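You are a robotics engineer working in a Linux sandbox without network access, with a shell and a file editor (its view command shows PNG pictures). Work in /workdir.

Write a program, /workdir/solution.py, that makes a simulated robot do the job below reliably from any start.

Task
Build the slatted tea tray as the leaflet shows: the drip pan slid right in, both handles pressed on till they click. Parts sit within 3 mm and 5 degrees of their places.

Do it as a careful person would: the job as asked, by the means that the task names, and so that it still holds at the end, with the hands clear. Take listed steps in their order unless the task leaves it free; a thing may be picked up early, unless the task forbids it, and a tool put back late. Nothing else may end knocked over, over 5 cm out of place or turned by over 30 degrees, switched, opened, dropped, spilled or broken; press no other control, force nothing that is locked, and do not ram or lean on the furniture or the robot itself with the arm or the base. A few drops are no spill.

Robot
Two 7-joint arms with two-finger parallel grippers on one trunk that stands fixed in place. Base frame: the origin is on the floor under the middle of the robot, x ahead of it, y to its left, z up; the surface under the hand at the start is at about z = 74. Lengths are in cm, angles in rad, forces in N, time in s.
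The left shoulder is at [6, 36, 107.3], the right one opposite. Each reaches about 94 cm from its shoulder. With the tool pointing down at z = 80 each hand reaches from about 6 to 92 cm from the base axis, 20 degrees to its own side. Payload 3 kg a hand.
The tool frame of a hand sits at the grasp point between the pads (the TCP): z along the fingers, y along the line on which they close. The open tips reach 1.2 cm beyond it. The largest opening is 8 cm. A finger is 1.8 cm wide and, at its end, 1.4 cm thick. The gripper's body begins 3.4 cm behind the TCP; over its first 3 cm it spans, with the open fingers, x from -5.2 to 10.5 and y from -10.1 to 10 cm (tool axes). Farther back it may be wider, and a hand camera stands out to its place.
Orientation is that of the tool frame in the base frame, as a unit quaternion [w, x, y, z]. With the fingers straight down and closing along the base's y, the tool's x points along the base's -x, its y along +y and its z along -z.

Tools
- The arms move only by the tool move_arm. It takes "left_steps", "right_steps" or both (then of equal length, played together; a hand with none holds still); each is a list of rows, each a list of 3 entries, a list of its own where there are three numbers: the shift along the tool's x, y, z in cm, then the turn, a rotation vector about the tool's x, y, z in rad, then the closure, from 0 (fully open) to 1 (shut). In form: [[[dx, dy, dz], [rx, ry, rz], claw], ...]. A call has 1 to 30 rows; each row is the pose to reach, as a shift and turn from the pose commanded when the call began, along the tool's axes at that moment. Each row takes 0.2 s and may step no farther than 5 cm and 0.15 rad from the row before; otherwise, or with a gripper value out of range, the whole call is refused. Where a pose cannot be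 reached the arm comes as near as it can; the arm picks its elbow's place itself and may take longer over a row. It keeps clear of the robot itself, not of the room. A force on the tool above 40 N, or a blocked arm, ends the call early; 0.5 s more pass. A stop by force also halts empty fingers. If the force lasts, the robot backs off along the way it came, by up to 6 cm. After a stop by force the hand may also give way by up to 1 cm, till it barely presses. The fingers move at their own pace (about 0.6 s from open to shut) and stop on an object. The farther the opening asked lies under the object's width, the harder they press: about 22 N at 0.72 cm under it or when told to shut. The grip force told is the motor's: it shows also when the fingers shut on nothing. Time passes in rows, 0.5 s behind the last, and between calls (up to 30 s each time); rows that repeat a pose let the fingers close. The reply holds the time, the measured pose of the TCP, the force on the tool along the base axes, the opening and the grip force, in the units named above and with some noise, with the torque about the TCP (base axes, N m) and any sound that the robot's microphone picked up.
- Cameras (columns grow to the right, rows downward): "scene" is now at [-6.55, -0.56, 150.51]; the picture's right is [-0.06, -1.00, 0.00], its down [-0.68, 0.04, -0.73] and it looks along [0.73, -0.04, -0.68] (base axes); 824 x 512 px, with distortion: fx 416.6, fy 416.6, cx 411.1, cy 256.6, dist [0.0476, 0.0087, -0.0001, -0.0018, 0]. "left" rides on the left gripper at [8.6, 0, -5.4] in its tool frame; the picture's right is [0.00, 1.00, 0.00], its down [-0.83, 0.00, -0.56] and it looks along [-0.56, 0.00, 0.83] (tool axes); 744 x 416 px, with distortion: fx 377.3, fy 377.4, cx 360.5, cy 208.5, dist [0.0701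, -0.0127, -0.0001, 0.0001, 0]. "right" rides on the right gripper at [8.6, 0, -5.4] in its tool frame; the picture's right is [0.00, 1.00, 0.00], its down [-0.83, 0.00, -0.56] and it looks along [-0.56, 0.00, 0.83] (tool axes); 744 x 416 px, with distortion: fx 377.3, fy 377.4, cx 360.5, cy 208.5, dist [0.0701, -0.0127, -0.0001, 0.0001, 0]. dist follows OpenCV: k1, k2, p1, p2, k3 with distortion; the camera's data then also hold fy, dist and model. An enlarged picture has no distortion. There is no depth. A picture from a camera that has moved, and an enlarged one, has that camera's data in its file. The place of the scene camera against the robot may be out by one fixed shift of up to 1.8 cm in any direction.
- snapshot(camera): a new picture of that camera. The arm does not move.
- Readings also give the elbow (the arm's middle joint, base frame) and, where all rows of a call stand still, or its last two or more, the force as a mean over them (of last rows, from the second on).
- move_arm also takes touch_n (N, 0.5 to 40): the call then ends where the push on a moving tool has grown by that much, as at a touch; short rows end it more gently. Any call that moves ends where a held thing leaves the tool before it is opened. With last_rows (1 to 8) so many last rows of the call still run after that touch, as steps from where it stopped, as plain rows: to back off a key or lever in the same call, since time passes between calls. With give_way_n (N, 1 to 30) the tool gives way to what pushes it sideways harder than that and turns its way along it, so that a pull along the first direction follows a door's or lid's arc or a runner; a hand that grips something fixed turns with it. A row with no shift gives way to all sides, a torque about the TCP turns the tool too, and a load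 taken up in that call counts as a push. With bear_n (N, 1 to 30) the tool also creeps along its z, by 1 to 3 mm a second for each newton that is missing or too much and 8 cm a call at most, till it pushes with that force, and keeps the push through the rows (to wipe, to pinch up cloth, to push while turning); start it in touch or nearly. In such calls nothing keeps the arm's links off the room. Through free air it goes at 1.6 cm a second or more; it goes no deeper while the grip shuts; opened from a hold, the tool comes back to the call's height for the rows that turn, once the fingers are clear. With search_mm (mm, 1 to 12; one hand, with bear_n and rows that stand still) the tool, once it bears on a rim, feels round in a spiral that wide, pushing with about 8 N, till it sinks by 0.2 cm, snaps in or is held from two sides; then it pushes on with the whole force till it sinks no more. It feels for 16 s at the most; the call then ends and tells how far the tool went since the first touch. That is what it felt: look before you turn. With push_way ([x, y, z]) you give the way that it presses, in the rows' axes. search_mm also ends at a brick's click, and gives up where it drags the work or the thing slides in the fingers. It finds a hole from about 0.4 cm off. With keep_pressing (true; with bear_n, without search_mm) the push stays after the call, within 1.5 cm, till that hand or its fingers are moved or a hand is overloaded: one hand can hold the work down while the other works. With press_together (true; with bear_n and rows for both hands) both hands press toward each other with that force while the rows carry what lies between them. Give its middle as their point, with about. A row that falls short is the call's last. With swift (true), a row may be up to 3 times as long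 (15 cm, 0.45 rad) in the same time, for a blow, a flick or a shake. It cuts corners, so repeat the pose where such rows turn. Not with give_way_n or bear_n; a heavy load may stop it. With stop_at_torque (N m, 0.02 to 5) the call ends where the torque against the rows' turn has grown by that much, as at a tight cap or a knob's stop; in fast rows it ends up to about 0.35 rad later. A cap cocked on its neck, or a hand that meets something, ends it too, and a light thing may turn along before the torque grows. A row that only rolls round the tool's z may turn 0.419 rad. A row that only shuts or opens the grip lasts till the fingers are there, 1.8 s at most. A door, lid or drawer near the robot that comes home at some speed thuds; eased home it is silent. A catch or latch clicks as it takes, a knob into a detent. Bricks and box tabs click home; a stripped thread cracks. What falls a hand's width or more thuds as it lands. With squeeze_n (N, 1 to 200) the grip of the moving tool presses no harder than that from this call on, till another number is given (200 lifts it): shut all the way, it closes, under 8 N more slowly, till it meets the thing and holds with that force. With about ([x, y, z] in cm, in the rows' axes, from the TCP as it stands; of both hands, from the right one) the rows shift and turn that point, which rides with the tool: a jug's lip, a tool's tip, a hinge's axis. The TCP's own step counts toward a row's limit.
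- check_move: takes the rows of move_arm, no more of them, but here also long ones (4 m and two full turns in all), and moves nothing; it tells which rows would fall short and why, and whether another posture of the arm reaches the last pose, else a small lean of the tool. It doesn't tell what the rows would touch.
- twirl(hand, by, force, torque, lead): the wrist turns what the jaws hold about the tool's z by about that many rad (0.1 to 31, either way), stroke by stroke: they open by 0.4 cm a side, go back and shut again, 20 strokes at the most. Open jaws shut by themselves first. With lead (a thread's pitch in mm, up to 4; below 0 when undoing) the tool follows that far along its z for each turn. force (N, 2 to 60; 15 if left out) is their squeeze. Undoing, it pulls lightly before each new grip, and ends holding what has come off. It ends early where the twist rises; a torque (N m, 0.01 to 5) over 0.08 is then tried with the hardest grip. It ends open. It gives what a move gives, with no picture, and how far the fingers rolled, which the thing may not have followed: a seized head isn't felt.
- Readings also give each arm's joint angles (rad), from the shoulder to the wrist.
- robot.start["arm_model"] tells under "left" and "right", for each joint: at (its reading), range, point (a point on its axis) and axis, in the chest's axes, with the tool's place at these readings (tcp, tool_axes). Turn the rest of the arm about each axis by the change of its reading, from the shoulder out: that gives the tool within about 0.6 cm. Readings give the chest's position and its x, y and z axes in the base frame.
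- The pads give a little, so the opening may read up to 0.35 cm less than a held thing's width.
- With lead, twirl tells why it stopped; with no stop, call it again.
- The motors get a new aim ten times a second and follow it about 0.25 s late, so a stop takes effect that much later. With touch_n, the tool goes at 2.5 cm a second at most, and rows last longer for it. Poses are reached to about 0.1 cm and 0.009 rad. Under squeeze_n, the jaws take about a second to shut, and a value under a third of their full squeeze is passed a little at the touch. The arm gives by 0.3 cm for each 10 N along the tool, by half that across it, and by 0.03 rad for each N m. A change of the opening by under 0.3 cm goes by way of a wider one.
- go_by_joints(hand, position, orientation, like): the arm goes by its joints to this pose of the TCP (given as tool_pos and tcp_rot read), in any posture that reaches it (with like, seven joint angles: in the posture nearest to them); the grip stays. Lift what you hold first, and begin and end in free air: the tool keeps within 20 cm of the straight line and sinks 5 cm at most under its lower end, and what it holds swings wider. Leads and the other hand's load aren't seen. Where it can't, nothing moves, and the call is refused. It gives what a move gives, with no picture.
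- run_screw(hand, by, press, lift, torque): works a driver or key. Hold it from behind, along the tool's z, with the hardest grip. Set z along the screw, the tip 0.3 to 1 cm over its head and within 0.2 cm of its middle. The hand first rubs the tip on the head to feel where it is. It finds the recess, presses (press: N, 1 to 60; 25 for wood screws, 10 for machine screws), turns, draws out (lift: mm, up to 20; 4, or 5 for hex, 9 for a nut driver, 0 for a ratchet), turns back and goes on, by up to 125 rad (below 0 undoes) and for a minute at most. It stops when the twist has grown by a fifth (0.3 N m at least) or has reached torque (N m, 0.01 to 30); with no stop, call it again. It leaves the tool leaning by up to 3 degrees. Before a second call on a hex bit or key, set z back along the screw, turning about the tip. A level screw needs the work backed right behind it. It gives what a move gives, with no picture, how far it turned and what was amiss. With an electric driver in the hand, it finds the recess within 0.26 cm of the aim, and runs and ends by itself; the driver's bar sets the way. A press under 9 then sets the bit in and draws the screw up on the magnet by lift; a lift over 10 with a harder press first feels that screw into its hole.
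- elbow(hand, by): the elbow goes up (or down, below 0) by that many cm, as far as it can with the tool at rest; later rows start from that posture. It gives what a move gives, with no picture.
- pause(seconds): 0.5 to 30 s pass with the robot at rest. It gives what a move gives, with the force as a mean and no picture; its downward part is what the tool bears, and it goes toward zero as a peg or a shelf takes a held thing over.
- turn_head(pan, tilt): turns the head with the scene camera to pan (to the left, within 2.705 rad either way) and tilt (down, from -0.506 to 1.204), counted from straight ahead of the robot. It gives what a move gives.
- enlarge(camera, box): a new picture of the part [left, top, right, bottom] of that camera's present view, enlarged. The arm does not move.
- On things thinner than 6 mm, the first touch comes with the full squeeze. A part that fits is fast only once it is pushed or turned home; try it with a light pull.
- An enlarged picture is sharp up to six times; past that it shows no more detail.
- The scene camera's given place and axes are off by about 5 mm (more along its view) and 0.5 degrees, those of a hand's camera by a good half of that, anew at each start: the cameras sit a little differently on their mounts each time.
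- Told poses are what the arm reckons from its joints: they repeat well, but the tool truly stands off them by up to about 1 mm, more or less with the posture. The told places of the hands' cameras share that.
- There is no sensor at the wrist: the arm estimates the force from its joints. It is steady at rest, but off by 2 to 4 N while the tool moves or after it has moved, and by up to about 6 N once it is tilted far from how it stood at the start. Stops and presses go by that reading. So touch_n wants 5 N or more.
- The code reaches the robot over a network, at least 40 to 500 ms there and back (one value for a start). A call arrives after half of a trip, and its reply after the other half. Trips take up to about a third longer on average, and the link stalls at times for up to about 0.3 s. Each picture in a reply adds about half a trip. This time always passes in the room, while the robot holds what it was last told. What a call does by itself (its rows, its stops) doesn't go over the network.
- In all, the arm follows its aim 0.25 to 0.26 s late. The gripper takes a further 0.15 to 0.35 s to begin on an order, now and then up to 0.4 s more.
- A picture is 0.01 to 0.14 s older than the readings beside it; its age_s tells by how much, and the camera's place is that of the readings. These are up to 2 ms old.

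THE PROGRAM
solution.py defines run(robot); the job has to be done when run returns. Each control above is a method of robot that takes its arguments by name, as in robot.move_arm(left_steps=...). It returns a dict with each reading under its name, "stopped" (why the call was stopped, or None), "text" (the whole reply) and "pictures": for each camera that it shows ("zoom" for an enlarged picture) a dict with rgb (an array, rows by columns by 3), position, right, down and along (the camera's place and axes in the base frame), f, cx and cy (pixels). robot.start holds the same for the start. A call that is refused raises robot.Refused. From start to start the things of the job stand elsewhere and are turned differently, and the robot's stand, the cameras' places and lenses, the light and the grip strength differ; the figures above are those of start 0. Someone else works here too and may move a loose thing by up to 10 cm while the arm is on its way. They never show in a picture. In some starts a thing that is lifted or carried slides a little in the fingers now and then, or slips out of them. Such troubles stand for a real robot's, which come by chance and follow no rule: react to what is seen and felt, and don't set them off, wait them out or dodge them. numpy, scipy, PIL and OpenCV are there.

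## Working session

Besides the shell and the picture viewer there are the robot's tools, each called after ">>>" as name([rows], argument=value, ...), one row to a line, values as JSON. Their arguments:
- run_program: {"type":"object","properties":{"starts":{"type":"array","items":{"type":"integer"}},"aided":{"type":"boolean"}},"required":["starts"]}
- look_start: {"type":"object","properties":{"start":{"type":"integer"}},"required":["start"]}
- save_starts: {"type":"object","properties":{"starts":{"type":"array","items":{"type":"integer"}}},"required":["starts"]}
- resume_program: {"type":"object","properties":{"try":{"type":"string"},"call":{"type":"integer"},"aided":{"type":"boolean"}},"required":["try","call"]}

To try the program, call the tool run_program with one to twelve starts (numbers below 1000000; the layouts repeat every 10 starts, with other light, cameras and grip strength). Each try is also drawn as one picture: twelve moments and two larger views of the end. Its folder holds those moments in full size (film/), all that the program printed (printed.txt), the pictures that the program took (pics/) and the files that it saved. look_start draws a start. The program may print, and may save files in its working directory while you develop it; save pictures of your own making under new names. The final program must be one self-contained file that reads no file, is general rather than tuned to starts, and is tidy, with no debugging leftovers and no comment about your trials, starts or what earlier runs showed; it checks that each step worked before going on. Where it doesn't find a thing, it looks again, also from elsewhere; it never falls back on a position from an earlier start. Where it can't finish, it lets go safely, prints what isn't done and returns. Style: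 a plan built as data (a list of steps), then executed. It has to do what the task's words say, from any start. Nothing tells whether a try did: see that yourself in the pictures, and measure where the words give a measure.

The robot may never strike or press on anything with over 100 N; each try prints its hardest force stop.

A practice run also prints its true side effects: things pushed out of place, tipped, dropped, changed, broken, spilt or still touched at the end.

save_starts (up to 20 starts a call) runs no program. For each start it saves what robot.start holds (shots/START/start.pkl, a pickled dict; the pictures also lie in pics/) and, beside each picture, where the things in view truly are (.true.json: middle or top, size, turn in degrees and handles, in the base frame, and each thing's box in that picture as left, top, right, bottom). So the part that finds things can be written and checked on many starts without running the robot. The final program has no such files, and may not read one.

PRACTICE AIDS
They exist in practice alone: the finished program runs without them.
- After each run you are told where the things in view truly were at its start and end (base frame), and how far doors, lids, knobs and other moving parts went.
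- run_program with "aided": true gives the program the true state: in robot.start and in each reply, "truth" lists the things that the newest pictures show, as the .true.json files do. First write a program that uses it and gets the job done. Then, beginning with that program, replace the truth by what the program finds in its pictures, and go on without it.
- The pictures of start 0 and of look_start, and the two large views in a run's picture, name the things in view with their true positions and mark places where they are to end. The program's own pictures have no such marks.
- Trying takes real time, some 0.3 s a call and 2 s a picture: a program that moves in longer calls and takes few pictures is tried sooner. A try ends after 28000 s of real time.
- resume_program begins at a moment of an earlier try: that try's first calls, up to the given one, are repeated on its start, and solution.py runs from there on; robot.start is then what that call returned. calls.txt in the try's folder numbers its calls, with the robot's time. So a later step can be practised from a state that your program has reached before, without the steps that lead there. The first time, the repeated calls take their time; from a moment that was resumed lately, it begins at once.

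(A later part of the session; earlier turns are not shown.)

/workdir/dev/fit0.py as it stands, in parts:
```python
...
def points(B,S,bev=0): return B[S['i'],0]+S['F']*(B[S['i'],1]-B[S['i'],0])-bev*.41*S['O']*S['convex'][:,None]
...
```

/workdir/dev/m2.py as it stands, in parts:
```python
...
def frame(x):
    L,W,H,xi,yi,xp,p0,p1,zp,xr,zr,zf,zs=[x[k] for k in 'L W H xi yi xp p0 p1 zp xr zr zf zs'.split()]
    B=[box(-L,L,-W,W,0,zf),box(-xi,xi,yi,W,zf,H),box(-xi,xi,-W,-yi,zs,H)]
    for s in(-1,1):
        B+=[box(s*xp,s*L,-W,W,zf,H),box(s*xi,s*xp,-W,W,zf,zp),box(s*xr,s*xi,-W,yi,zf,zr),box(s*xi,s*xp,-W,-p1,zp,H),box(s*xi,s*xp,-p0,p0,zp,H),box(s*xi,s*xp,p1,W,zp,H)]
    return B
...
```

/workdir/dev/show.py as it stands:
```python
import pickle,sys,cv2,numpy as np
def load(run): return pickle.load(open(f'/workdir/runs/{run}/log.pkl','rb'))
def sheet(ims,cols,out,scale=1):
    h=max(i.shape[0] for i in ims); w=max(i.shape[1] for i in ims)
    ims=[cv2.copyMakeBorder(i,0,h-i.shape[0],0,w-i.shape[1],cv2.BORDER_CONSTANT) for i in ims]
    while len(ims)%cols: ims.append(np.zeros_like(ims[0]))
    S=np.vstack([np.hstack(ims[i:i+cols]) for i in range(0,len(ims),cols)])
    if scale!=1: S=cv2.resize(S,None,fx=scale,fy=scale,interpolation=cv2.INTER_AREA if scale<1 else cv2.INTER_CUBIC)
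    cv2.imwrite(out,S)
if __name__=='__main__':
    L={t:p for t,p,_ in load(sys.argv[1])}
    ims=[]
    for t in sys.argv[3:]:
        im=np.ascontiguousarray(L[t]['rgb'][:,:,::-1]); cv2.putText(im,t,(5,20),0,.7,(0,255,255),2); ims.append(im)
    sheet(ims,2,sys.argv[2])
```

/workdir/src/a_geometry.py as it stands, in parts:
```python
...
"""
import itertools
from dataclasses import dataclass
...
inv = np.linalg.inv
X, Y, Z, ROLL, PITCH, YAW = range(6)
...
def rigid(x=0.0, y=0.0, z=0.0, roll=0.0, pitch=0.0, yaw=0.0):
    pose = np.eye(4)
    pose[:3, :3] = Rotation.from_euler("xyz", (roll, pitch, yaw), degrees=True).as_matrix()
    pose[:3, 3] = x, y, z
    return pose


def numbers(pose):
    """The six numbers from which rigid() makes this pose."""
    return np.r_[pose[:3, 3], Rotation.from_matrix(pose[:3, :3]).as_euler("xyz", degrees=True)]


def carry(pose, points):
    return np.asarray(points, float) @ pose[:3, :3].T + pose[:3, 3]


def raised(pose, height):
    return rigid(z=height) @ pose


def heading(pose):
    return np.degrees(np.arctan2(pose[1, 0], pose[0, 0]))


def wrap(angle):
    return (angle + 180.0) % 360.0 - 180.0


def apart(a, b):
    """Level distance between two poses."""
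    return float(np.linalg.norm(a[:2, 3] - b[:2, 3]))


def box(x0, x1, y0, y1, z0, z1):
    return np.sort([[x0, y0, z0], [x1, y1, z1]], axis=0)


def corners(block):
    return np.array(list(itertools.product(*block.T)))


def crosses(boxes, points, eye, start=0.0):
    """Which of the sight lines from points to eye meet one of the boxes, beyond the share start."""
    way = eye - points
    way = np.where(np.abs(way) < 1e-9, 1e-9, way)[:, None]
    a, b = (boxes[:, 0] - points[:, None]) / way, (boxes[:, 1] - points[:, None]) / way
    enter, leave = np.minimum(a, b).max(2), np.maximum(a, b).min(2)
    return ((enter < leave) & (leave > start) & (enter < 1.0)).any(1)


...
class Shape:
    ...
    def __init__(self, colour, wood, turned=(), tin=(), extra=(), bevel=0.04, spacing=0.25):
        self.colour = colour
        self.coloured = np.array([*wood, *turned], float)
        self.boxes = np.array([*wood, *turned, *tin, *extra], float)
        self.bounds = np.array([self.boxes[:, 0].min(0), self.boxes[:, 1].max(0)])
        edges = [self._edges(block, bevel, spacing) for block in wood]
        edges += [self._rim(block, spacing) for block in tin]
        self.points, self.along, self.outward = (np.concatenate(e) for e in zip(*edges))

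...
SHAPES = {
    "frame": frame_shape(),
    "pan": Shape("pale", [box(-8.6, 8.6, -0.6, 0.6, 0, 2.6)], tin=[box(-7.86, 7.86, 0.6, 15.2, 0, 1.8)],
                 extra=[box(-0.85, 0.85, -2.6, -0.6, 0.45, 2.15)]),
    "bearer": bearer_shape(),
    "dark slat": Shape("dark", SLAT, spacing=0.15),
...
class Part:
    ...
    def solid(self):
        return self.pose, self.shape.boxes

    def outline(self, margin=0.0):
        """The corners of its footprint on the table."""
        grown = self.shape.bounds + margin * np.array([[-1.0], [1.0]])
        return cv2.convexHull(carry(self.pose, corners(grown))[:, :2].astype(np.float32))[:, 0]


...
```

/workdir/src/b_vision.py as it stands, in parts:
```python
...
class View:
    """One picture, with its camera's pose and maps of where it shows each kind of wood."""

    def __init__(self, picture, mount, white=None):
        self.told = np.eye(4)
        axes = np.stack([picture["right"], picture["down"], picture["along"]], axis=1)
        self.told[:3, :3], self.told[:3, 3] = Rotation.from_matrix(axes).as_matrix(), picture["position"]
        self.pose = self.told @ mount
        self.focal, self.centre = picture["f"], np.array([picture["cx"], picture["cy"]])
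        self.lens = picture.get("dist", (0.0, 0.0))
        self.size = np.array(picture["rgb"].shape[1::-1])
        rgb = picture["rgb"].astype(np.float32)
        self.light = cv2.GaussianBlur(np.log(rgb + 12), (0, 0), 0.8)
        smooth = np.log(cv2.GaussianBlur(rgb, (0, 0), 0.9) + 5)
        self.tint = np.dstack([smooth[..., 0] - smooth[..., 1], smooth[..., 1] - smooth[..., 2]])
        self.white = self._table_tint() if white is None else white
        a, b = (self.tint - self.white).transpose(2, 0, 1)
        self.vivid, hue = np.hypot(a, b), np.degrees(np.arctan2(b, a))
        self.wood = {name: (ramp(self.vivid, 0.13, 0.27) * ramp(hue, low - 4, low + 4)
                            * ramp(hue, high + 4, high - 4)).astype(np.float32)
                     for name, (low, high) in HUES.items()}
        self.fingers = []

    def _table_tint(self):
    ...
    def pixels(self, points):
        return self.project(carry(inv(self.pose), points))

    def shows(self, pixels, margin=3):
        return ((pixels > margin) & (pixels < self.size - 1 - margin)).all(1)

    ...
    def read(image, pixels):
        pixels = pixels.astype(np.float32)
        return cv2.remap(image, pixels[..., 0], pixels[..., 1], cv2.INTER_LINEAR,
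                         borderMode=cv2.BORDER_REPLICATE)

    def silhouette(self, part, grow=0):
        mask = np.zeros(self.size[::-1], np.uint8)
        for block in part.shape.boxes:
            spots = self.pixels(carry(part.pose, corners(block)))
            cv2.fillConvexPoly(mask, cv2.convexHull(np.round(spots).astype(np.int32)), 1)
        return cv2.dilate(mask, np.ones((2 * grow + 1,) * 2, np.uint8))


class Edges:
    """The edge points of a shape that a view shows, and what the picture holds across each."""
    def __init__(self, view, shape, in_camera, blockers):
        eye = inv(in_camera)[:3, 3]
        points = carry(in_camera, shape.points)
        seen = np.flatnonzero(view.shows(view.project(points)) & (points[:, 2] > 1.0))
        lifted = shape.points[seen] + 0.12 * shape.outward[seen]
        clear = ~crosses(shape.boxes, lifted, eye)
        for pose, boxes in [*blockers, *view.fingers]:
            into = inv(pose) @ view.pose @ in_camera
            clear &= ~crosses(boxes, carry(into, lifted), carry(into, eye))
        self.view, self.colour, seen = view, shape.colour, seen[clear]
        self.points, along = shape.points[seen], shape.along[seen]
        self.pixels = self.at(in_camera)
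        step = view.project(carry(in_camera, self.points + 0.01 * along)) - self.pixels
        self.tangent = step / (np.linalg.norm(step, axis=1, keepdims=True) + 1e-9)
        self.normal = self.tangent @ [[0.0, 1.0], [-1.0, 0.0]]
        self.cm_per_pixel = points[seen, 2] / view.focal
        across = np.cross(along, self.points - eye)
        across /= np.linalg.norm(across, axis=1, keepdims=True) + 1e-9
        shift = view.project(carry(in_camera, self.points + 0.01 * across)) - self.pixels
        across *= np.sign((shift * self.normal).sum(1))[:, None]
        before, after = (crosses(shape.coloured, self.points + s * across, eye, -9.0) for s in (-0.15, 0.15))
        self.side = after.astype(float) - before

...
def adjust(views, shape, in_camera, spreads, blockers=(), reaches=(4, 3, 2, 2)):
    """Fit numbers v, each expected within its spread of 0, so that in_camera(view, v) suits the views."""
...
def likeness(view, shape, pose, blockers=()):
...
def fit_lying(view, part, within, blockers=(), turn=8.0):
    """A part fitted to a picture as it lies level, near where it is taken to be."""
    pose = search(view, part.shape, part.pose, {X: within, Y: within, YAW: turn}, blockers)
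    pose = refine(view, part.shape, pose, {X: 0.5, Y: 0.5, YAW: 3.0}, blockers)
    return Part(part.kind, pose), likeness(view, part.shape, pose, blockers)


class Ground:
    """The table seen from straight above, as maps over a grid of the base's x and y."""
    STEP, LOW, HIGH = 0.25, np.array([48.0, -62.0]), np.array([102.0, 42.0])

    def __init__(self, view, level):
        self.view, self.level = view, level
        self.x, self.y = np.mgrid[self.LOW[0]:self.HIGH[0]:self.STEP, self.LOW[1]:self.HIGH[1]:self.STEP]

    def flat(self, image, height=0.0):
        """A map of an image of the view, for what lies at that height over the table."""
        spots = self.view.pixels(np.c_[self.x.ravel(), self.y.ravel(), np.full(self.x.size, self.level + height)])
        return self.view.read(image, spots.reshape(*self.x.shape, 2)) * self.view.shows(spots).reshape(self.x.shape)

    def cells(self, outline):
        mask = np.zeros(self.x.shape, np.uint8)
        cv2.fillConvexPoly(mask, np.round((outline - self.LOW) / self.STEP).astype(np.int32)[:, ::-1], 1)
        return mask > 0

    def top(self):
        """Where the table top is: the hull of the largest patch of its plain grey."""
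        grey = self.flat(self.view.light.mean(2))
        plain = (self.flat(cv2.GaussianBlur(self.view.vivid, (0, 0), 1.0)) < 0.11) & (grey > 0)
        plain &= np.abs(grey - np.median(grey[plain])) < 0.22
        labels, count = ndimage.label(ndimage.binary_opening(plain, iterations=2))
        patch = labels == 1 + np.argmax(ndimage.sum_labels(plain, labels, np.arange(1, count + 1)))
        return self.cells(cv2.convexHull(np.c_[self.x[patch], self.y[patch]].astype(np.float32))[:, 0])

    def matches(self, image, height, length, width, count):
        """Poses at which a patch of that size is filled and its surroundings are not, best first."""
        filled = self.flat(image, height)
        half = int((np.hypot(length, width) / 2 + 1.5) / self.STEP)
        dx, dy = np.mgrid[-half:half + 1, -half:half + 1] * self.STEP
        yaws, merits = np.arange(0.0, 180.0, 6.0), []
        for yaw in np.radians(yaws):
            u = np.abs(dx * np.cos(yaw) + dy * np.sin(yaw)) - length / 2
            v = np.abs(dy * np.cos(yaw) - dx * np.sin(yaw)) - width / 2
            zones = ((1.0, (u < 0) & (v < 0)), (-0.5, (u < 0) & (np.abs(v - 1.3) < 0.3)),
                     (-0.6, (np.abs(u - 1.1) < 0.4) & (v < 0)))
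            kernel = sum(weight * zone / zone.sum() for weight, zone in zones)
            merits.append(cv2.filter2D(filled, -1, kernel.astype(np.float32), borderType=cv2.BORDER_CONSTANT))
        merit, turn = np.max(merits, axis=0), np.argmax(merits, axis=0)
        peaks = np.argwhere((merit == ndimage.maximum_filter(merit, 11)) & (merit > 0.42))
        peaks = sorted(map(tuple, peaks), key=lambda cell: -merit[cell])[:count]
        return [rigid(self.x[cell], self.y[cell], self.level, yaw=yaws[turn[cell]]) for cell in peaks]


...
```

```bash
cd /workdir; python3 - <<'E'
import re
p='src/a_geometry.py'; s=open(p).read()
s=s.replace('''def carry(pose, points):
    return np.asarray(points, float) @ pose[:3, :3].T + pose[:3, 3]
''','''def carry(pose, points):
    """The points as a pose, or as each of a stack of poses, places them."""
    return np.asarray(points, float) @ np.swapaxes(pose[..., :3, :3], -1, -2) + pose[..., None, :3, 3]
''')
s=s.replace('''    return np.degrees(np.arctan2(pose[1, 0], pose[0, 0]))''','''    return np.degrees(np.arctan2(pose[..., 1, 0], pose[..., 0, 0]))''')
s=s.replace('''    return float(np.linalg.norm(a[:2, 3] - b[:2, 3]))
''','''    return np.linalg.norm(a[..., :2, 3] - b[..., :2, 3], axis=-1)


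def turn_between(a, b):
    return np.abs(wrap(heading(a) - heading(b)))


def tilted(point, **angles):
    """A turn about the given point."""
    return rigid(*point) @ rigid(**angles) @ inv(rigid(*point))
''')
s=s.replace('''def crosses(''','''def underside(block, spacing):
    """Points that cover the bottom of a box."""
    x, y = (np.linspace(a, b, int((b - a) / spacing) + 2) for a, b in block.T[:2])
    return np.array([(a, b, block[0, Z]) for a in x for b in y])


def hull(points):
    return cv2.convexHull(np.ascontiguousarray(points[:, :2], np.float32))[:, 0]


def crosses(''')
s=s[:s.index('    def outline(self')]+'''    def outline(self, margin=0.0):
        """The corners of its footprint on the table."""
        return hull(carry(self.pose, corners(self.shape.bounds + margin * np.array([[-1.0], [1.0]]))))
'''
open(p,'w').write(s)

p='src/b_vision.py'; s=open(p).read()
s=s.replace('''    def __init__(self, picture, mount, white=None):
        self.told = np.eye(4)''','''    def __init__(self, picture, mount=np.eye(4), shift=np.zeros(3), white=None, fingers=()):
        self.told = np.eye(4)''').replace("self.pose = self.told @ mount\n","self.pose, self.fingers = rigid(*shift) @ self.told @ mount, fingers\n").replace("        self.fingers = []\n","")
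s=s.replace("carry(into, lifted), carry(into, eye))","carry(into, lifted), carry(into, [eye])[0])")
s=s[:s.index('class Ground:')]+'''class Ground:
    """The table seen from straight above, as maps over a grid of the base's x and y."""
    STEP, LOW, HIGH = 0.25, np.array([46.0, -66.0]), np.array([104.0, 46.0])

    def __init__(self, view, level):
        self.view, self.level = view, level
        self.x, self.y = np.mgrid[self.LOW[0]:self.HIGH[0]:self.STEP, self.LOW[1]:self.HIGH[1]:self.STEP]

    def flat(self, image, height=0.0):
        """A map of an image of the view, for what lies at that height over the table."""
        spots = self.view.pixels(np.c_[self.x.ravel(), self.y.ravel(), np.full(self.x.size, self.level + height)])
        return self.view.read(image, spots.reshape(*self.x.shape, 2)) * self.view.shows(spots).reshape(self.x.shape)

    def cells(self, outline):
        mask = np.zeros(self.x.shape, np.uint8)
        cv2.fillConvexPoly(mask, np.round((outline - self.LOW) / self.STEP).astype(np.int32)[:, ::-1], 1)
        return mask > 0

    def under(self, cells, points):
        """What a map holds under each point."""
        index = np.round((points[..., :2] - self.LOW) / self.STEP).astype(int)
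        return cells[index[..., 0].clip(0, cells.shape[0] - 1), index[..., 1].clip(0, cells.shape[1] - 1)]

    def top_and_leaflet(self, parts):
        """The table top, which is plain grey, and the bright card that stands on it."""
        grey = self.flat(self.view.light.mean(2))
        plain = (self.flat(cv2.GaussianBlur(self.view.vivid, (0, 0), 1.0)) < 0.11) & (grey > 0)
        grey -= np.median(grey[plain])
        patch = largest(ndimage.binary_opening(plain & (np.abs(grey) < 0.22), iterations=2))
        top = self.cells(hull(np.c_[self.x[patch], self.y[patch]]))
        card = (grey > 0.3) & ndimage.binary_erosion(top, iterations=8)
        card &= self.flat(sum(self.view.silhouette(part, 3) for part in parts)) == 0
        card = largest(ndimage.binary_closing(card, iterations=4))
        return top, self.cells(hull(np.c_[self.x[card], self.y[card]])) if card.sum() > 400 else card

    def _stamp(self, shape, pose, height):
        """Weights for a map: positive where the shape would show, negative beside it and off its ends."""
        half, eye = int((np.abs(shape.coloured[..., :2]).max() * 1.25 + 4) / self.STEP), self.view.pose[:3, 3]
        inside = np.zeros((2 * half + 1,) * 2, np.uint8)
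        for block in shape.coloured:
            rays = carry(pose, corners(block)) - eye
            spots = (eye + rays * (self.level + height - eye[Z]) / rays[:, 2:] - pose[:3, 3])[:, 1::-1]
            cv2.fillConvexPoly(inside, cv2.convexHull(np.round(spots / self.STEP + half).astype(np.int32)), 1)
        gap = cv2.distanceTransform(1 - inside, cv2.DIST_L2, 3) * self.STEP
        along = np.abs(np.tensordot(pose[:2, 0], np.mgrid[-half:half + 1, -half:half + 1] * self.STEP, 1))
        ring, ends = (gap > 0.5) & (gap < 1.2), along > shape.coloured[..., X].max() + 0.4
        zones = (1.0, inside), (-0.5, ring & ~ends), (-0.5, ring & ends)
        return sum(weight * zone / max(zone.sum(), 1) for weight, zone in zones).astype(np.float32)

    def matches(self, image, shape, count, near):
        """Poses at which the image shows the shape as it would look near that place, best first."""
        height = shape.coloured[..., Z].mean()
        filled, yaws = self.flat(image, height), np.arange(0.0, 180.0, 6.0)
        stamps = (self._stamp(shape, rigid(*near, self.level, yaw=yaw), height) for yaw in yaws)
        merits = [cv2.filter2D(filled, -1, stamp, borderType=cv2.BORDER_CONSTANT) for stamp in stamps]
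        merit, turn = np.max(merits, axis=0), np.argmax(merits, axis=0)
        peaks = np.argwhere((merit == ndimage.maximum_filter(merit, 11)) & (merit > 0.42))
        peaks = sorted(map(tuple, peaks), key=lambda cell: -merit[cell])[:count]
        return [rigid(self.x[cell], self.y[cell], self.level, yaw=yaws[turn[cell]]) for cell in peaks]


def largest(mask):
    labels, _ = ndimage.label(mask)
    return mask & (labels == np.argmax(np.bincount(labels.ravel(), mask.ravel())))


def either_way(view, part, within, blockers=()):
    """Fit a part that is not symmetric both ways round, and keep the way that suits better."""
    fits = [fit_lying(view, Part(part.kind, part.pose @ rigid(yaw=yaw)), within, blockers) for yaw in (0, 180)]
    return max(fits, key=lambda fit: fit[1].score)


def guess_frame(ground):
    """Rough poses of the frame, each good to within a half turn."""
    image, shape = ground.view.wood["frame"], SHAPES["frame"]
    places = [pose[:2, 3] for pose in ground.matches(image, shape, 1, (78.0, -12.0))]
    return [pose for place in places for pose in ground.matches(image, shape, 2, place)]


def slot_side(views, frame):
    """The frame, or the frame turned by half: as the views show the table through its slot, or not."""
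    ways, vote = [frame, Part("frame", frame.pose @ rigid(yaw=180))], 0.0
    for view in views:
        shown = [view.silhouette(way).astype(float) for way in ways]
        vote += ((shown[0] - shown[1]) * (view.wood["frame"] - 0.5)).sum()
    return ways[int(vote < 0)]


def find_loose(ground, wanted, known, near=(72.0, -10.0)):
    """The parts in wanted {kind: count} that lie on the table, apart from those known."""
    view, blockers = ground.view, [part.solid() for part in known]
    taken = sum((view.silhouette(part, 1) for part in known), np.zeros(view.size[::-1])) > 0
    fits = []
    for kind, count in wanted.items():
        shape, fit = SHAPES[kind], either_way if kind == "pan" else fit_lying
        for pose in ground.matches(view.wood[shape.colour] * ~taken, shape, 3 * count + 3, near):
            fits.append(fit(view, Part(kind, pose), 1.2, blockers))
    found = []
    for part, like in sorted(fits, key=lambda fit: -fit[1].score):
        own = view.silhouette(part) > 0
        spare = sum(other.kind == part.kind for other in found) < wanted[part.kind]
        if spare and like.score > 0.55 and taken[own].mean() < 0.4:
            found.append(part)
            taken |= own
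    return found
'''
open(p,'w').write(s)
E
cat > dev/t_survey.py <<'E'
import sys,time; sys.path.insert(0,'dev')
from show import *
exec(open('src/a_geometry.py').read()+open('src/b_vision.py').read())
np.set_printoptions(precision=2,suppress=True,linewidth=200)
N={'tea tray frame':'frame','drip pan':'pan','notched bearer':'bearer','tray handle':'handle'}
def true_parts(tr):
    o=[]
    for t in tr:
        k=N.get(t['name'],t['name'])
        if k not in SHAPES: continue
        T=rigid(t['centre'][0],t['centre'][1],t['foot_top_z'][0],yaw=t['yaw']+(90 if 'slat' in k or k=='handle' else 0))
        o.append(Part(k,T@rigid(y=-6.3) if k=='pan' else T))
    return o
def overlay(rgb,view,parts):
    im=np.ascontiguousarray(rgb[:,:,::-1])
    for p in parts:
        for u,v in np.round(Edges(view,p.shape,inv(view.pose)@p.pose,[q.solid() for q in parts if q is not p]).pixels).astype(int): im[v,u]=(0,255,0)
    return im
if __name__=='__main__':
  ims=[]
  for s in range(10):
    L={t:p for t,p,_ in load(f'004_start{s}')};tr=true_parts(L['truth']);t0=time.time()
    v=View(L['table']);g=Ground(v,74.);f,lk=max([either_way(v,Part('frame',p),2.) for p in guess_frame(g)],key=lambda f:f[1].score);t1=time.time()
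    F=tr[0].pose
    sh=F[:3,3]-f.pose[:3,3];base=rigid(*sh)@v.told
    F=rigid(*F[:3,3],yaw=heading(F)+wrap(2*(heading(f.pose)-heading(F)))/2)
    x=adjust([v],f.shape,lambda v,x:inv(rigid(*x)@base)@F,[1.5,1,1.5]);v.pose=rigid(*x)@base
    P=find_loose(g,{'pan':1,'bearer':2,'dark slat':3,'pale slat':3,'handle':2},[Part('frame',F)])
    er=[];sc=[]
    for p in P:
        q=min([q for q in tr if q.kind==p.kind],key=lambda q:apart(q.pose,p.pose));d=wrap(heading(q.pose)-heading(p.pose))
        er.append((apart(q.pose,p.pose),abs(d if p.kind=='pan' else wrap(2*d)/2)));sc.append(likeness(v,p.shape,p.pose).score)
    print(s,'frame',numbers(inv(tr[0].pose)@f.pose)[[0,1,5]],round(lk.score,2),round(likeness(v,f.shape,F).score,2),x+sh,len(P),np.max(er,0),np.round(sc,2),[round(likeness(v,p.shape,p.pose).score,2) for p in P if p.kind=='pan'],round(t1-t0,1),round(time.time()-t1,1))
    im=overlay(L['table']['rgb'],v,P+[Part('frame',F)])
    for tp in g.top_and_leaflet(P+[Part('frame',F)]):
        c=hull(np.c_[g.x[tp],g.y[tp]]);cv2.polylines(im,[v.pixels(np.c_[c,np.full(len(c),74)]).astype(np.int32)],True,(255,255,0))
    ims.append(im[60:430])
  sheet(ims[0:6],2,'pics/a.png')
E
python3 dev/t_survey.py
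```

```text
0 frame [ 0.66  2.47 -0.26] 0.42 0.92 [ 0.16  0.63 -2.34] 11 [16.78 74.41] [0.95 0.94 0.93 0.93 0.92 0.91 0.91 0.91 0.9  0.89 0.75] [np.float64(0.75)] 1.2 2.4
1 frame [ 0.24  0.71 -0.47] 0.91 0.92 [-0.41  0.37 -0.2 ] 11 [0.2  0.65] [0.96 0.96 0.95 0.94 0.93 0.92 0.92 0.88 0.85 0.84 0.81] [np.float64(0.96)] 1.1 3.3
2 frame [-0.32  1.88 -0.86] 0.83 0.74 [-0.23  0.42 -1.39] 11 [0.31 1.  ] [0.97 0.96 0.93 0.92 0.91 0.88 0.87 0.86 0.86 0.86 0.79] [np.float64(0.96)] 0.9 3.3
3 frame [ 0.07  2.54 -0.13] 0.61 0.87 [-0.68 -0.82 -1.63] 11 [0.38 1.09] [0.96 0.94 0.93 0.91 0.91 0.9  0.86 0.83 0.67 0.63 0.6 ] [np.float64(0.93)] 1.1 3.3
4 frame [ 0.38 -2.05  0.45] 0.68 0.94 [-0.54 -0.24 -1.36] 11 [0.33 0.83] [0.96 0.95 0.94 0.94 0.93 0.92 0.92 0.91 0.9  0.85 0.84] [np.float64(0.96)] 1.0 3.1
5 frame [-2.15  0.79 -0.43] 0.44 0.94 [ 0.07  0.4  -2.24] 11 [0.44 0.93] [0.97 0.97 0.95 0.95 0.94 0.94 0.94 0.93 0.92 0.9  0.87] [np.float64(0.97)] 1.0 3.1
6 frame [0.04 0.16 0.57] 0.88 0.91 [ 0.66 -0.11 -0.74] 10 [12.54 30.15] [0.96 0.95 0.92 0.9  0.9  0.9  0.89 0.88 0.86 0.85] [np.float64(0.96)] 0.9 3.3
7 frame [-0.27  1.33 -0.69] 0.89 0.9 [-0.66 -0.34 -0.59] 11 [0.28 0.64] [0.97 0.94 0.93 0.93 0.91 0.91 0.91 0.87 0.85 0.83 0.71] [np.float64(0.93)] 0.9 3.2
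8 frame [0.62 0.44 0.51] 0.91 0.91 [-0.17  0.6  -0.22] 10 [10.04 38.73] [0.95 0.93 0.92 0.91 0.9  0.9  0.89 0.87 0.86 0.83] [np.float64(0.87)] 0.8 3.4
9 frame [-0.55 -1.03 -0.55] 0.88 0.9 [-0.13  0.27 -0.85] 10 [0.39 0.71] [0.95 0.92 0.91 0.9  0.89 0.87 0.85 0.84 0.83 0.82] [np.float64(0.83)] 1.1 3.3
```

View /workdir/pics/a.png

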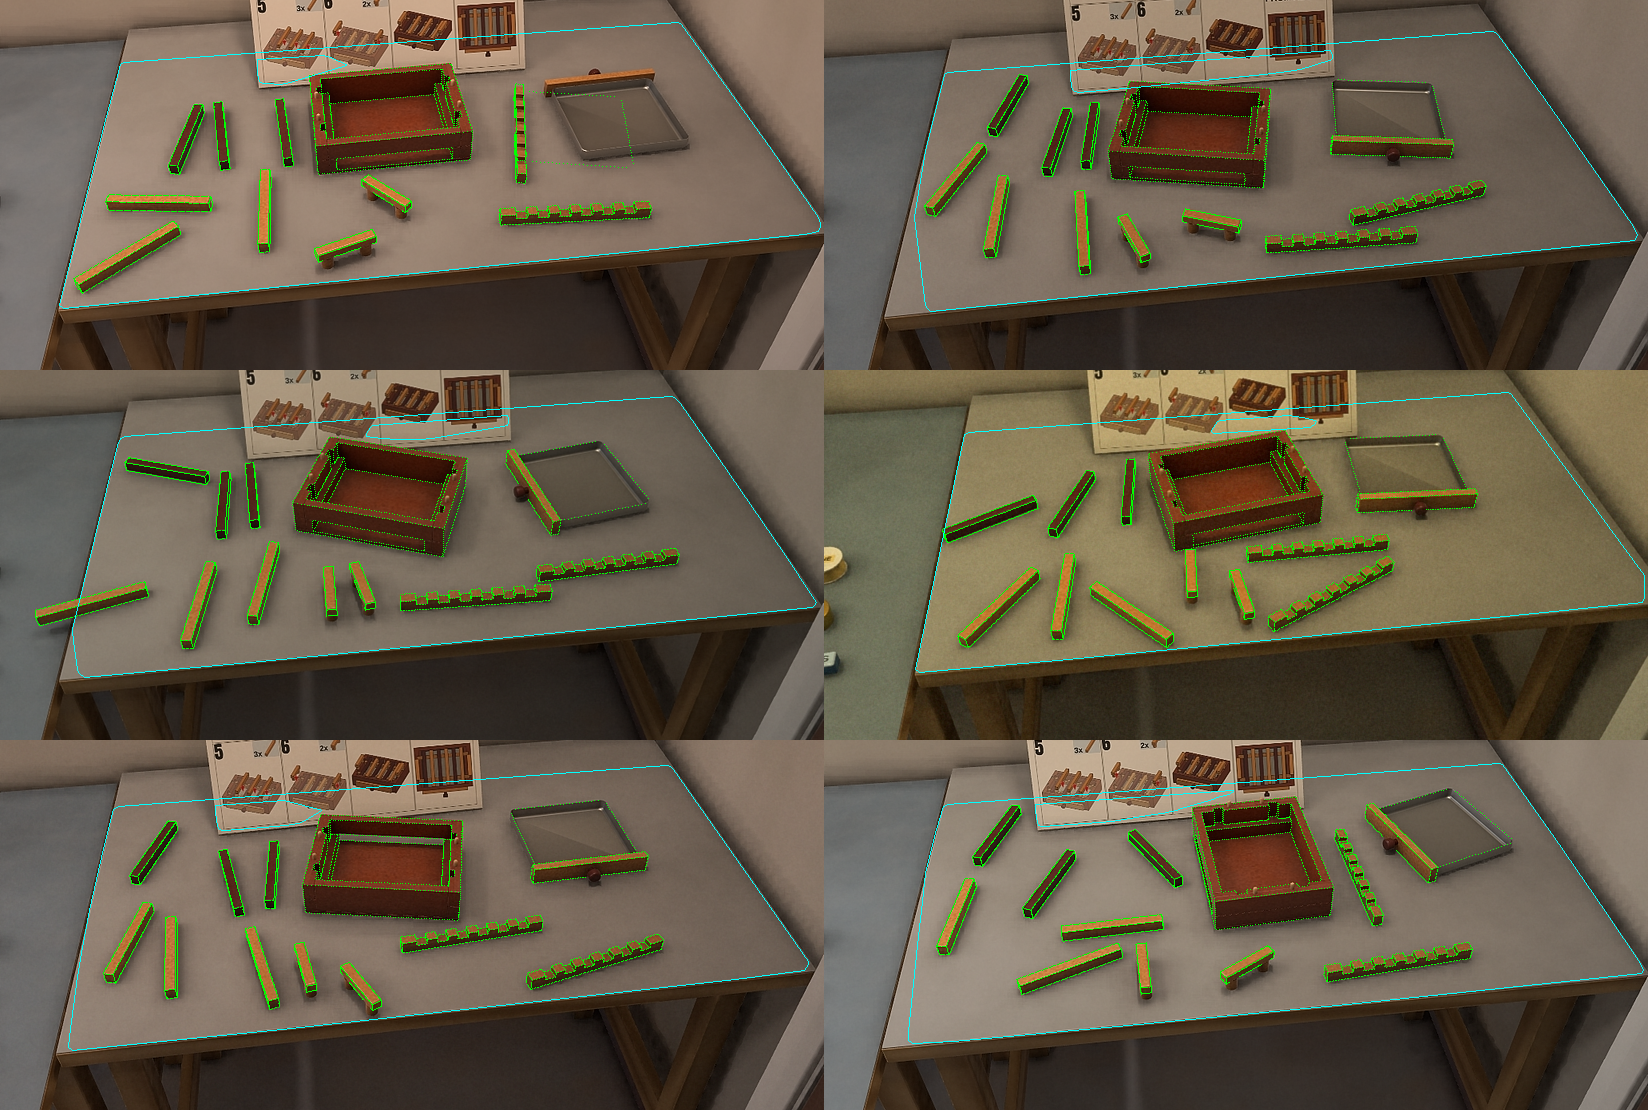

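```bash
cd /workdir; python3 - <<'E'
p='src/b_vision.py'; s=open(p).read()
s=s.replace('''        for block in shape.coloured:
            rays = carry(pose, corners(block)) - eye
            spots = (eye + rays * (self.level + height - eye[Z]) / rays[:, 2:] - pose[:3, 3])[:, 1::-1]
            cv2.fillConvexPoly(inside, cv2.convexHull(np.round(spots / self.STEP + half).astype(np.int32)), 1)
''','''        for k in np.argsort(-np.linalg.norm(carry(pose, shape.boxes.mean(1)) - eye, axis=1)):
            rays = carry(pose, corners(shape.boxes[k])) - eye
            spots = (eye + rays * (self.level + height - eye[Z]) / rays[:, 2:] - pose[:3, 3])[:, 1::-1]
            spots = np.round(spots / self.STEP + half).astype(np.int32)
            cv2.fillConvexPoly(inside, cv2.convexHull(spots), int(k < len(shape.coloured)))
''')
s=s.replace("np.arange(0.0, 180.0, 6.0)\n        stamps","np.arange(0.0, shape.period, 6.0)\n        stamps")
s=s.replace('''        card = largest(ndimage.binary_closing(card, iterations=4))
''','''        card = ndimage.binary_opening(card, iterations=2)
''')
s=s.replace('''    def silhouette(self, part, grow=0):
        mask = np.zeros(self.size[::-1], np.uint8)
        for block in part.shape.boxes:''','''    def silhouette(self, part, grow=0):
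        """Where the picture would show the part's wood."""
        mask = np.zeros(self.size[::-1], np.uint8)
        for block in part.shape.coloured:''')
s=s.replace('''        card &= self.flat(sum(self.view.silhouette(part, 3) for part in parts)) == 0
''','''        for part in parts:
            card &= ~self.cells(part.outline(4.0))
''')
open(p,'w').write(s)
p='src/a_geometry.py'; s=open(p).read()
s=s.replace("        self.colour = colour\n","        self.colour, self.period = colour, 360.0 if tin else 180.0\n")
open(p,'w').write(s)
E
sed -i 's/sheet(ims\[0:6\]/sheet([ims[k] for k in (0,6,8,9)]/' dev/t_survey.py; python3 dev/t_survey.py
```

```text
0 frame [ 0.66  2.47 -0.26] 0.42 0.92 [ 0.16  0.63 -2.34] 11 [0.28 0.79] [0.95 0.94 0.93 0.93 0.92 0.91 0.91 0.91 0.91 0.9  0.89] [np.float64(0.91)] 1.3 3.8
1 frame [ 0.24  0.71 -0.47] 0.91 0.92 [-0.41  0.37 -0.2 ] 11 [0.2  0.65] [0.96 0.96 0.95 0.94 0.93 0.92 0.92 0.88 0.85 0.84 0.81] [np.float64(0.96)] 1.3 3.8
2 frame [-0.32  1.88 -0.86] 0.83 0.74 [-0.23  0.42 -1.39] 11 [0.31 1.  ] [0.97 0.96 0.93 0.92 0.91 0.88 0.87 0.86 0.86 0.86 0.79] [np.float64(0.96)] 1.2 3.5
3 frame [ 0.07  2.54 -0.13] 0.61 0.87 [-0.68 -0.82 -1.63] 11 [0.38 1.09] [0.96 0.94 0.93 0.91 0.91 0.9  0.86 0.83 0.67 0.63 0.6 ] [np.float64(0.93)] 1.1 3.7
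4 frame [ 0.38 -2.05  0.45] 0.68 0.94 [-0.54 -0.24 -1.36] 11 [0.33 0.83] [0.96 0.95 0.94 0.94 0.93 0.92 0.92 0.91 0.9  0.85 0.84] [np.float64(0.96)] 1.0 3.6
5 frame [-2.15  0.79 -0.43] 0.44 0.94 [ 0.07  0.4  -2.24] 11 [0.44 0.93] [0.97 0.97 0.95 0.95 0.94 0.94 0.94 0.93 0.92 0.9  0.87] [np.float64(0.97)] 1.1 3.8
6 frame [0.04 0.16 0.57] 0.88 0.91 [ 0.66 -0.11 -0.74] 10 [12.54 30.15] [0.96 0.95 0.92 0.9  0.9  0.9  0.89 0.88 0.86 0.85] [np.float64(0.96)] 0.7 3.6
7 frame [-0.27  1.33 -0.69] 0.89 0.9 [-0.66 -0.34 -0.59] 11 [0.28 0.64] [0.97 0.94 0.93 0.93 0.91 0.91 0.91 0.87 0.85 0.83 0.71] [np.float64(0.93)] 0.9 3.7
8 frame [0.62 0.44 0.51] 0.91 0.91 [-0.17  0.6  -0.22] 10 [10.04 38.73] [0.95 0.93 0.92 0.91 0.9  0.9  0.89 0.87 0.86 0.83] [np.float64(0.87)] 0.9 3.7
9 frame [-0.57 -1.03 -0.61] 0.88 0.9 [-0.13  0.27 -0.85] 10 [0.39 0.74] [0.96 0.93 0.91 0.91 0.89 0.87 0.85 0.84 0.83 0.82] [np.float64(0.83)] 1.2 3.7
```

View /workdir/pics/a.png

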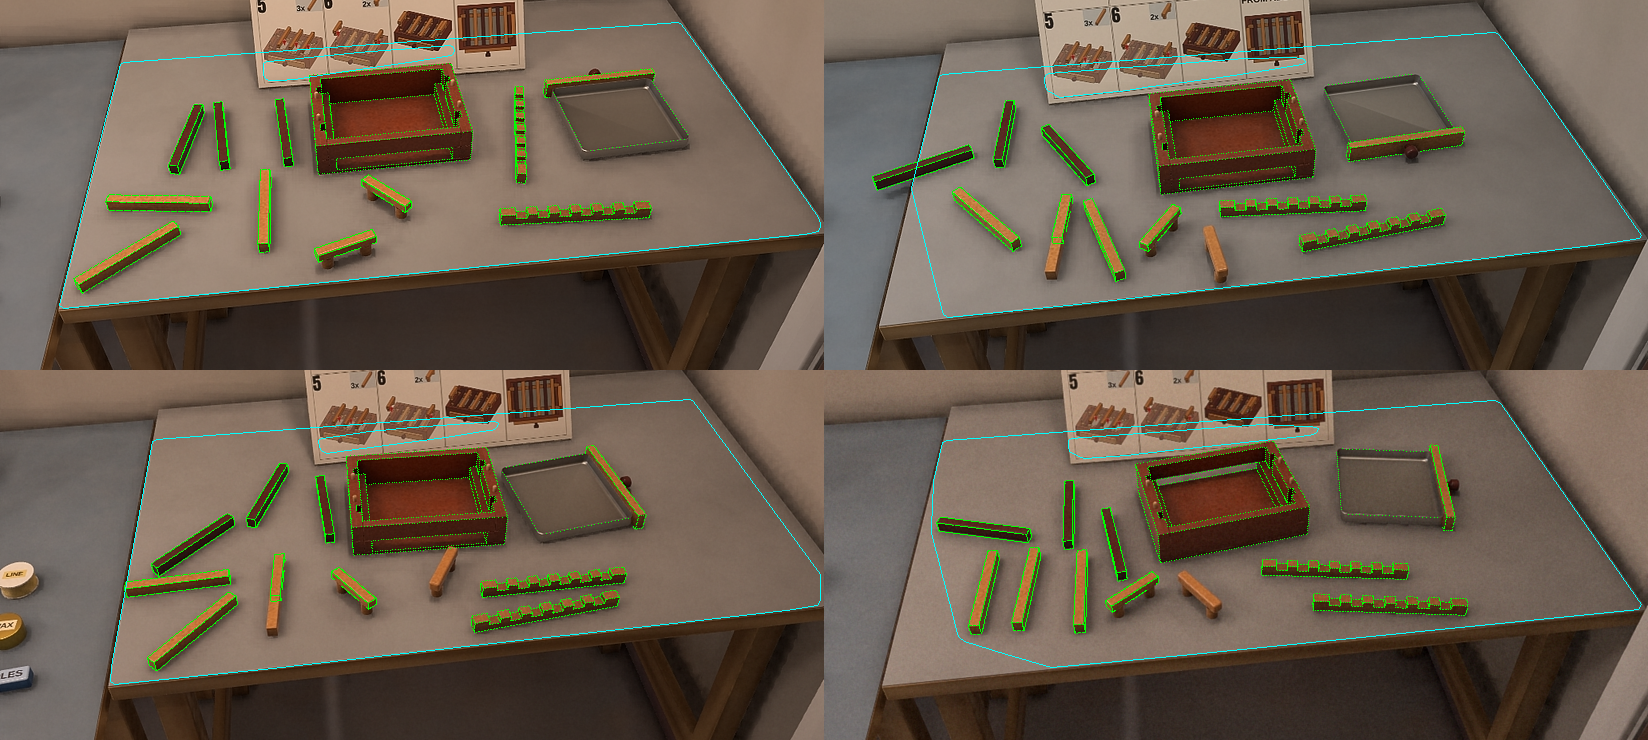

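```bash
cd /workdir; python3 - <<'E'
p='src/b_vision.py'; s=open(p).read()
s=s.replace('''        grey -= np.median(grey[plain])
        patch = largest(ndimage.binary_opening(plain & (np.abs(grey) < 0.22), iterations=2))
''','''        grey -= np.median(grey[plain])
        trend = np.stack([np.ones_like(grey), self.x, self.y], axis=-1)
        for _ in range(2):
            patch = largest(ndimage.binary_opening(plain & (np.abs(grey) < 0.2), iterations=2))
            grey = grey - trend @ np.linalg.lstsq(trend[patch], grey[patch], rcond=None)[0]
''').replace("card = (grey > 0.3) &","card = (grey > 0.25) &")
s=s[:s.index('def find_loose')]+'''def find_loose(ground, wanted, known, near=(72.0, -10.0)):
    """The parts in wanted {kind: count} that lie on the table, apart from those known."""
    view, blockers, found = ground.view, [part.solid() for part in known], []
    taken = sum((view.silhouette(part, 1) for part in known), np.zeros(view.size[::-1])) > 0
    # A handle looks much like the end of a slat, so the long parts are accounted for first.
    for kinds in (wanted.keys() - {"handle"}, wanted.keys() & {"handle"}):
        fits = [fit_lying(view, Part(kind, pose), 1.2, blockers) for kind in sorted(kinds)
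                for pose in ground.matches(view.wood[SHAPES[kind].colour] * ~taken, SHAPES[kind],
                                           2 * wanted[kind] + 4, near)]
        for part, like in sorted(fits, key=lambda fit: -fit[1].score):
            own = view.silhouette(part) > 0
            spare = sum(other.kind == part.kind for other in found) < wanted[part.kind]
            if spare and like.score > 0.55 and taken[own].mean() < 0.4:
                found.append(part)
                taken |= own
    return found
'''
s=s.replace('''        stamps = (self._stamp''','''        stamps = (self._stamp''')
s=s.replace('''fits = [fit_lying(view, Part(kind, pose), 1.2, blockers) for kind in sorted(kinds)
''','''fits = [(either_way if kind == "pan" else fit_lying)(view, Part(kind, pose), 1.2, blockers)
                for kind in sorted(kinds)
''')
open(p,'w').write(s)
E
python3 dev/t_survey.py | cut -c1-170
cat > src/c_arms.py <<'E'


# ---------------------------------------------------------------- the arms
# A hand's pose has its origin at the TCP, z up the fingers and y along the line on which they
# close; its camera rides on the -x side.

TOOL = np.diag([-1.0, 1.0, -1.0, 1.0])
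TIP, WIDEST, TRAVEL_HEIGHT = 1.2, 8.0, 13.0


class Trouble(Exception):
    """Something did not go as it should, so the step has to be looked at afresh."""


def hand_boxes(opening):
    sides = ((s * opening / 2, s) for s in (-1, 1))
    fingers = [block for y, s in sides for block in (box(-0.9, 0.9, y, y + 1.4 * s, -TIP, 0.8),
                                                     box(-1.1, 1.1, y, y + 2.6 * s, 0.8, 3.4))]
    return np.array([*fingers, box(-10.5, 5.2, -10.1, 10.1, 3.4, 6.4)])


@functools.lru_cache
def hand_points(opening):
    return np.concatenate([underside(block, 0.9) for block in hand_boxes(opening)])


class Link:
    """The robot, with its latest readings."""

    def __init__(self, robot):
        self.robot, self.readings = robot, dict(robot.start)

    def call(self, control, **arguments):
        try:
            reply = getattr(self.robot, control)(**arguments)
        except self.robot.Refused as refusal:
            raise Trouble(f"{control} was refused: {refusal}") from refusal
        self.readings.update(reply)
        return reply


class Arm:
    SPAN = 71.9                 # from shoulder to wrist, stretched out
    WRIST = 20.7, 8.8           # the wrist lies so far up the hand, and so far in toward the shoulder
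    TWIST = -105.0, 190.0       # how far the hand turns from pointing outward
    RESTING = [0.0, -0.38, 0.0, 2.09, 0.0, 1.43, 0.0]
    ELBOW_OUT = [0.11, 0.38, 0.08, 2.03, -0.04, 0.74, 0.21]
    ELBOW_IN = [0.75, 0.45, -0.59, 2.02, 0.35, 0.77, -0.05]

    def __init__(self, link, side, posture):
        self.link, self.side, self.posture = link, side, posture
        self.outer = 1 if side == "left" else -1
        self.shoulder = np.array([6.0, 36.0 * self.outer, link.readings["chest position"][Z]])
        self.ready = rigid(65.0, 25.0 * self.outer, 96.0)
        self.resting, self.claw, self.held_width = False, 0.0, None
        self.mount, self.white = np.eye(4), None

    def reading(self, name):
        return self.link.readings[f"{self.side}_{name}"]

    @property
    def pose(self):
        tool = rigid(*self.reading("tool_pos"))
        tool[:3, :3] = Rotation.from_quat(np.roll(self.reading("tcp_rot"), -1)).as_matrix()
        return tool @ TOOL

    @property
    def width(self):
        return self.reading("gripper_width")

    # -- what it can reach; these take one pose or a stack of them

    def outward(self, poses):
        way = (poses[..., :3, 3] - self.shoulder) * (1, 1, 0)
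        return way / np.linalg.norm(way, axis=-1, keepdims=True)

    def bearing(self, poses):
        way = self.outward(poses)
        return np.degrees(np.arctan2(way[..., Y], way[..., X]))

    def twist(self, poses):
        middle = np.mean(self.TWIST)
        return wrap(self.outer * (self.bearing(poses) - heading(poses)) - middle) + middle

    def slack(self, poses):
        """By how much the arm could stretch farther."""
        up = poses[..., :3, 2]
        way = poses[..., :3, 3] + self.WRIST[0] * up - self.shoulder
        along = (way * up).sum(-1)
        return self.SPAN - np.hypot(along, np.sqrt((way ** 2).sum(-1) - along ** 2) - self.WRIST[1])

    def manages(self, poses, slack=0.8):
        twist, leans_back = self.twist(poses), (poses[..., :3, 2] * self.outward(poses)).sum(-1)
        return (self.slack(poses) > slack) & (twist > self.TWIST[0]) & (twist < self.TWIST[1]) & (leans_back < 0.2)

    def within_reach(self, pose, slack=0.6):
        return rigid(*(1.05 * min(0.0, self.slack(pose) - slack) * self.outward(pose))) @ pose

    # -- moving

    def line(self, start, goal, pace=4.0, pivot=np.eye(4)):
        """Poses from start to goal, one a row, that take the pivot along a straight line."""
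        first, last = (numbers(pose @ pivot) for pose in (start, goal))
        last[YAW] = first[YAW] + (self.bearing(goal) - self.bearing(start)
                                  - self.outer * (self.twist(goal) - self.twist(start)))
        turns = np.abs(last - first)[ROLL:].sum() / min(7.5, 3.0 + 2.0 * pace)
        rows = int(max(np.linalg.norm((last - first)[:ROLL]) / pace, turns)) + 1
        return [self.within_reach(rigid(*values) @ inv(pivot), 0.2) for values in np.linspace(first, last, rows + 1)[1:]]

    def play(self, poses, **options):
        """Go through the poses; tells why the arm was stopped, if it was."""
        base = self.pose
        for first in range(0, len(poses), 22):
            steps = [TOOL @ inv(base) @ pose @ TOOL for pose in poses[first:first + 22]]
            rows = [[step[:3, 3].tolist(), Rotation.from_matrix(step[:3, :3]).as_rotvec().tolist(), self.claw]
                    for step in steps]
            stopped = self.link.call("move_arm", **{f"{self.side}_steps": rows}, **options)["stopped"]
            if self.held_width and self.width < self.held_width - 0.5:
                self.held_width = None
                raise Trouble("the part slipped out of the fingers")
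            if stopped:
                return stopped
            base = poses[first + len(rows) - 1]
        return None

    def feel(self, *goals, pace=0.5, **options):
        """Go through the goals in straight lines; tells why the arm was stopped, if it was."""
        stops = [self.pose, *goals]
        return self.play([pose for a, b in zip(stops, goals) for pose in self.line(a, b, pace)], **options)

    def move(self, *goals, pace=4.0, **options):
        self.arrive(goals[-1], self.feel(*goals, pace=pace, **options))

    def arrive(self, goal, stopped):
        miss = inv(goal) @ self.pose
        if stopped or np.linalg.norm(miss[:3, 3]) > 1.0 or Rotation.from_matrix(miss[:3, :3]).magnitude() > 0.07:
            raise Trouble(f"the {self.side} hand did not get there ({stopped or 'it fell short'})")

    def set_opening(self, opening):
        """The fingers go to this opening with the next rows."""
        self.claw, self.held_width = float(1.0 - opening / WIDEST), None

    def open(self, opening):
        self.set_opening(opening)
        self.play([self.pose])

    def shut_on(self, width):
        self.open(0.0)
        if not width - 0.3 < self.width < width + 0.15:
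            raise Trouble(f"the fingers shut to {self.width:.2f} cm on what should be {width} cm wide")
        self.held_width = self.width

    def _swing(self, goal, posture):
        turn = np.roll(Rotation.from_matrix((goal @ TOOL)[:3, :3]).as_quat(), 1)
        reply = self.link.call("go_by_joints", hand=self.side, position=goal[:3, 3].tolist(),
                               orientation=turn.tolist(), like=posture)
        self.arrive(goal, reply["stopped"])

    def travel(self, goal, height):
        """Take the empty hand to the goal by way of that height."""
        if self.resting:
            self._swing(self.ready, self.posture)
            self.resting = False
        ways = [raised(pose, height - pose[Z, 3]) for pose in (self.pose, goal) if pose[Z, 3] < height - 0.5]
        self.move(*ways, goal)

    def rest(self, height):
        """Draw the hand back, out of the scene camera's way."""
        if not self.resting:
            if self.pose[Z, 3] < self.ready[Z, 3] + 2.0:
                self.travel(self.ready, height)
            self._swing(rigid(50.0, 37.0 * self.outer, 122.0), self.RESTING)
            self.resting = True

    def look(self):
        picture = self.link.call("snapshot", camera=self.side)["pictures"][self.side]
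        view = View(picture, self.mount, white=self.white, fingers=[(self.pose, hand_boxes(self.width)[:4])])
        self.white = view.white
        return view
E
sed -i 's/^import itertools/import functools\nimport itertools/' src/a_geometry.py
```

```text
0 frame [ 0.66  2.47 -0.26] 0.42 0.92 [ 0.16  0.63 -2.34] 11 [0.28 0.79] [0.93 0.93 0.92 0.91 0.91 0.91 0.91 0.9  0.89 0.95 0.94] [np.float64(0.91)] 1.3 3.6
1 frame [ 0.24  0.71 -0.47] 0.91 0.92 [-0.41  0.37 -0.2 ] 11 [0.2  0.65] [0.96 0.96 0.94 0.93 0.92 0.92 0.88 0.84 0.81 0.95 0.85] [np.float64(0.96)] 1.3 3.8
2 frame [-0.32  1.88 -0.86] 0.83 0.74 [-0.23  0.42 -1.39] 11 [0.31 1.  ] [0.96 0.93 0.92 0.91 0.88 0.87 0.86 0.86 0.79 0.97 0.86] [np.float64(0.96)] 1.2 3.6
3 frame [ 0.07  2.54 -0.13] 0.61 0.87 [-0.68 -0.82 -1.63] 11 [0.38 1.09] [0.96 0.94 0.93 0.91 0.91 0.83 0.67 0.63 0.6  0.9  0.86] [np.float64(0.93)] 1.2 3.4Traceback (most recent call last):
  File "/workdir/dev/t_survey.py", line 36, in <module>
    c=hull(np.c_[g.x[tp],g.y[tp]]);cv2.polylines(im,[v.pixels(np.c_[c,np.full(len(c),74)]).astype(np.int32)],True,(255,255,0))
  File "<string>", line 78, in hull
TypeError: 'NoneType' object is not subscriptable
```

```bash
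cd /workdir; cat > dev/t2.py <<'E'
import sys; sys.path.insert(0,'dev')
from t_survey import *
ims=[]
for s in range(10):
    L={t:p for t,p,_ in load(f'004_start{s}')};tr=true_parts(L['truth'])
    v=View(L['table']);g=Ground(v,74.)
    grey=g.flat(v.light.mean(2)); viv=g.flat(v.vivid)
    if s in(0,3,8):
        ims+=[cv2.applyColorMap(np.clip((grey-np.median(grey[(viv<.11)&(grey>0)]))*200+128,0,255).astype(np.uint8)[::-1,::-1],cv2.COLORMAP_JET)]
        ims+=[(np.dstack([g.flat(v.wood[k]) for k in('dark','frame','pale')])*255).astype(np.uint8)[::-1,::-1]]
    a,b=(v.tint-v.white).transpose(2,0,1); hue=np.degrees(np.arctan2(b,a))
    sh=tr[0].pose[:3,3]-max([either_way(v,Part('frame',p),2.) for p in guess_frame(g)],key=lambda f:f[1].score)[0].pose[:3,3]; v.pose=rigid(*sh)@v.told
    o=[]
    for k in('dark slat','frame','pale slat','bearer'):
        m=sum(cv2.erode(v.silhouette(p),np.ones((5,5))) for p in tr if p.kind==k)>0
        o+=[np.percentile(hue[m],[10,50,90]).round(0),np.percentile(v.vivid[m],[10]).round(2)]
    print(s,v.white,*o)
sheet(ims,2,'pics/a.png',1.5)
E
python3 dev/t2.py
```

```text
0 [0.16 0.13] [ 8. 11. 13.] [0.12] [24. 29. 35.] [0.56] [50. 55. 58.] [0.31] [27. 49. 52.] [0.01]
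1 [0.13 0.13] [ 9. 12. 15.] [0.28] [25. 30. 35.] [0.59] [49. 55. 58.] [0.45] [48. 51. 54.] [0.47]
2 [0.1  0.14] [ 8. 11. 14.] [0.3] [26. 31. 37.] [0.6] [47. 55. 57.] [0.42] [42. 50. 53.] [0.17]
3 [0.11 0.34] [-89.  19.  39.] [0.02] [26. 33. 40.] [0.59] [21. 53. 58.] [0.02] [46. 51. 57.] [0.37]
4 [0.14 0.12] [-3. 11. 14.] [0.04] [24. 29. 34.] [0.56] [36. 53. 57.] [0.11] [48. 51. 53.] [0.45]
5 [0.1  0.11] [-51.   9.  14.] [0.01] [23. 29. 33.] [0.54] [35. 51. 57.] [0.07] [40. 50. 53.] [0.13]
6 [0.08 0.07] [ 6. 10. 12.] [0.15] [25. 29. 36.] [0.58] [45. 55. 56.] [0.32] [48. 50. 52.] [0.48]
7 [0.12 0.13] [ 6. 11. 16.] [0.32] [26. 31. 37.] [0.6] [49. 55. 58.] [0.39] [46. 51. 54.] [0.37]
8 [0.17 0.14] [ 9. 12. 14.] [0.39] [25. 30. 36.] [0.58] [52. 56. 58.] [0.47] [46. 50. 53.] [0.47]
9 [0.15 0.12] [ 6. 11. 15.] [0.25] [23. 29. 34.] [0.57] [36. 53. 57.] [0.16] [46. 51. 53.] [0.43]
```

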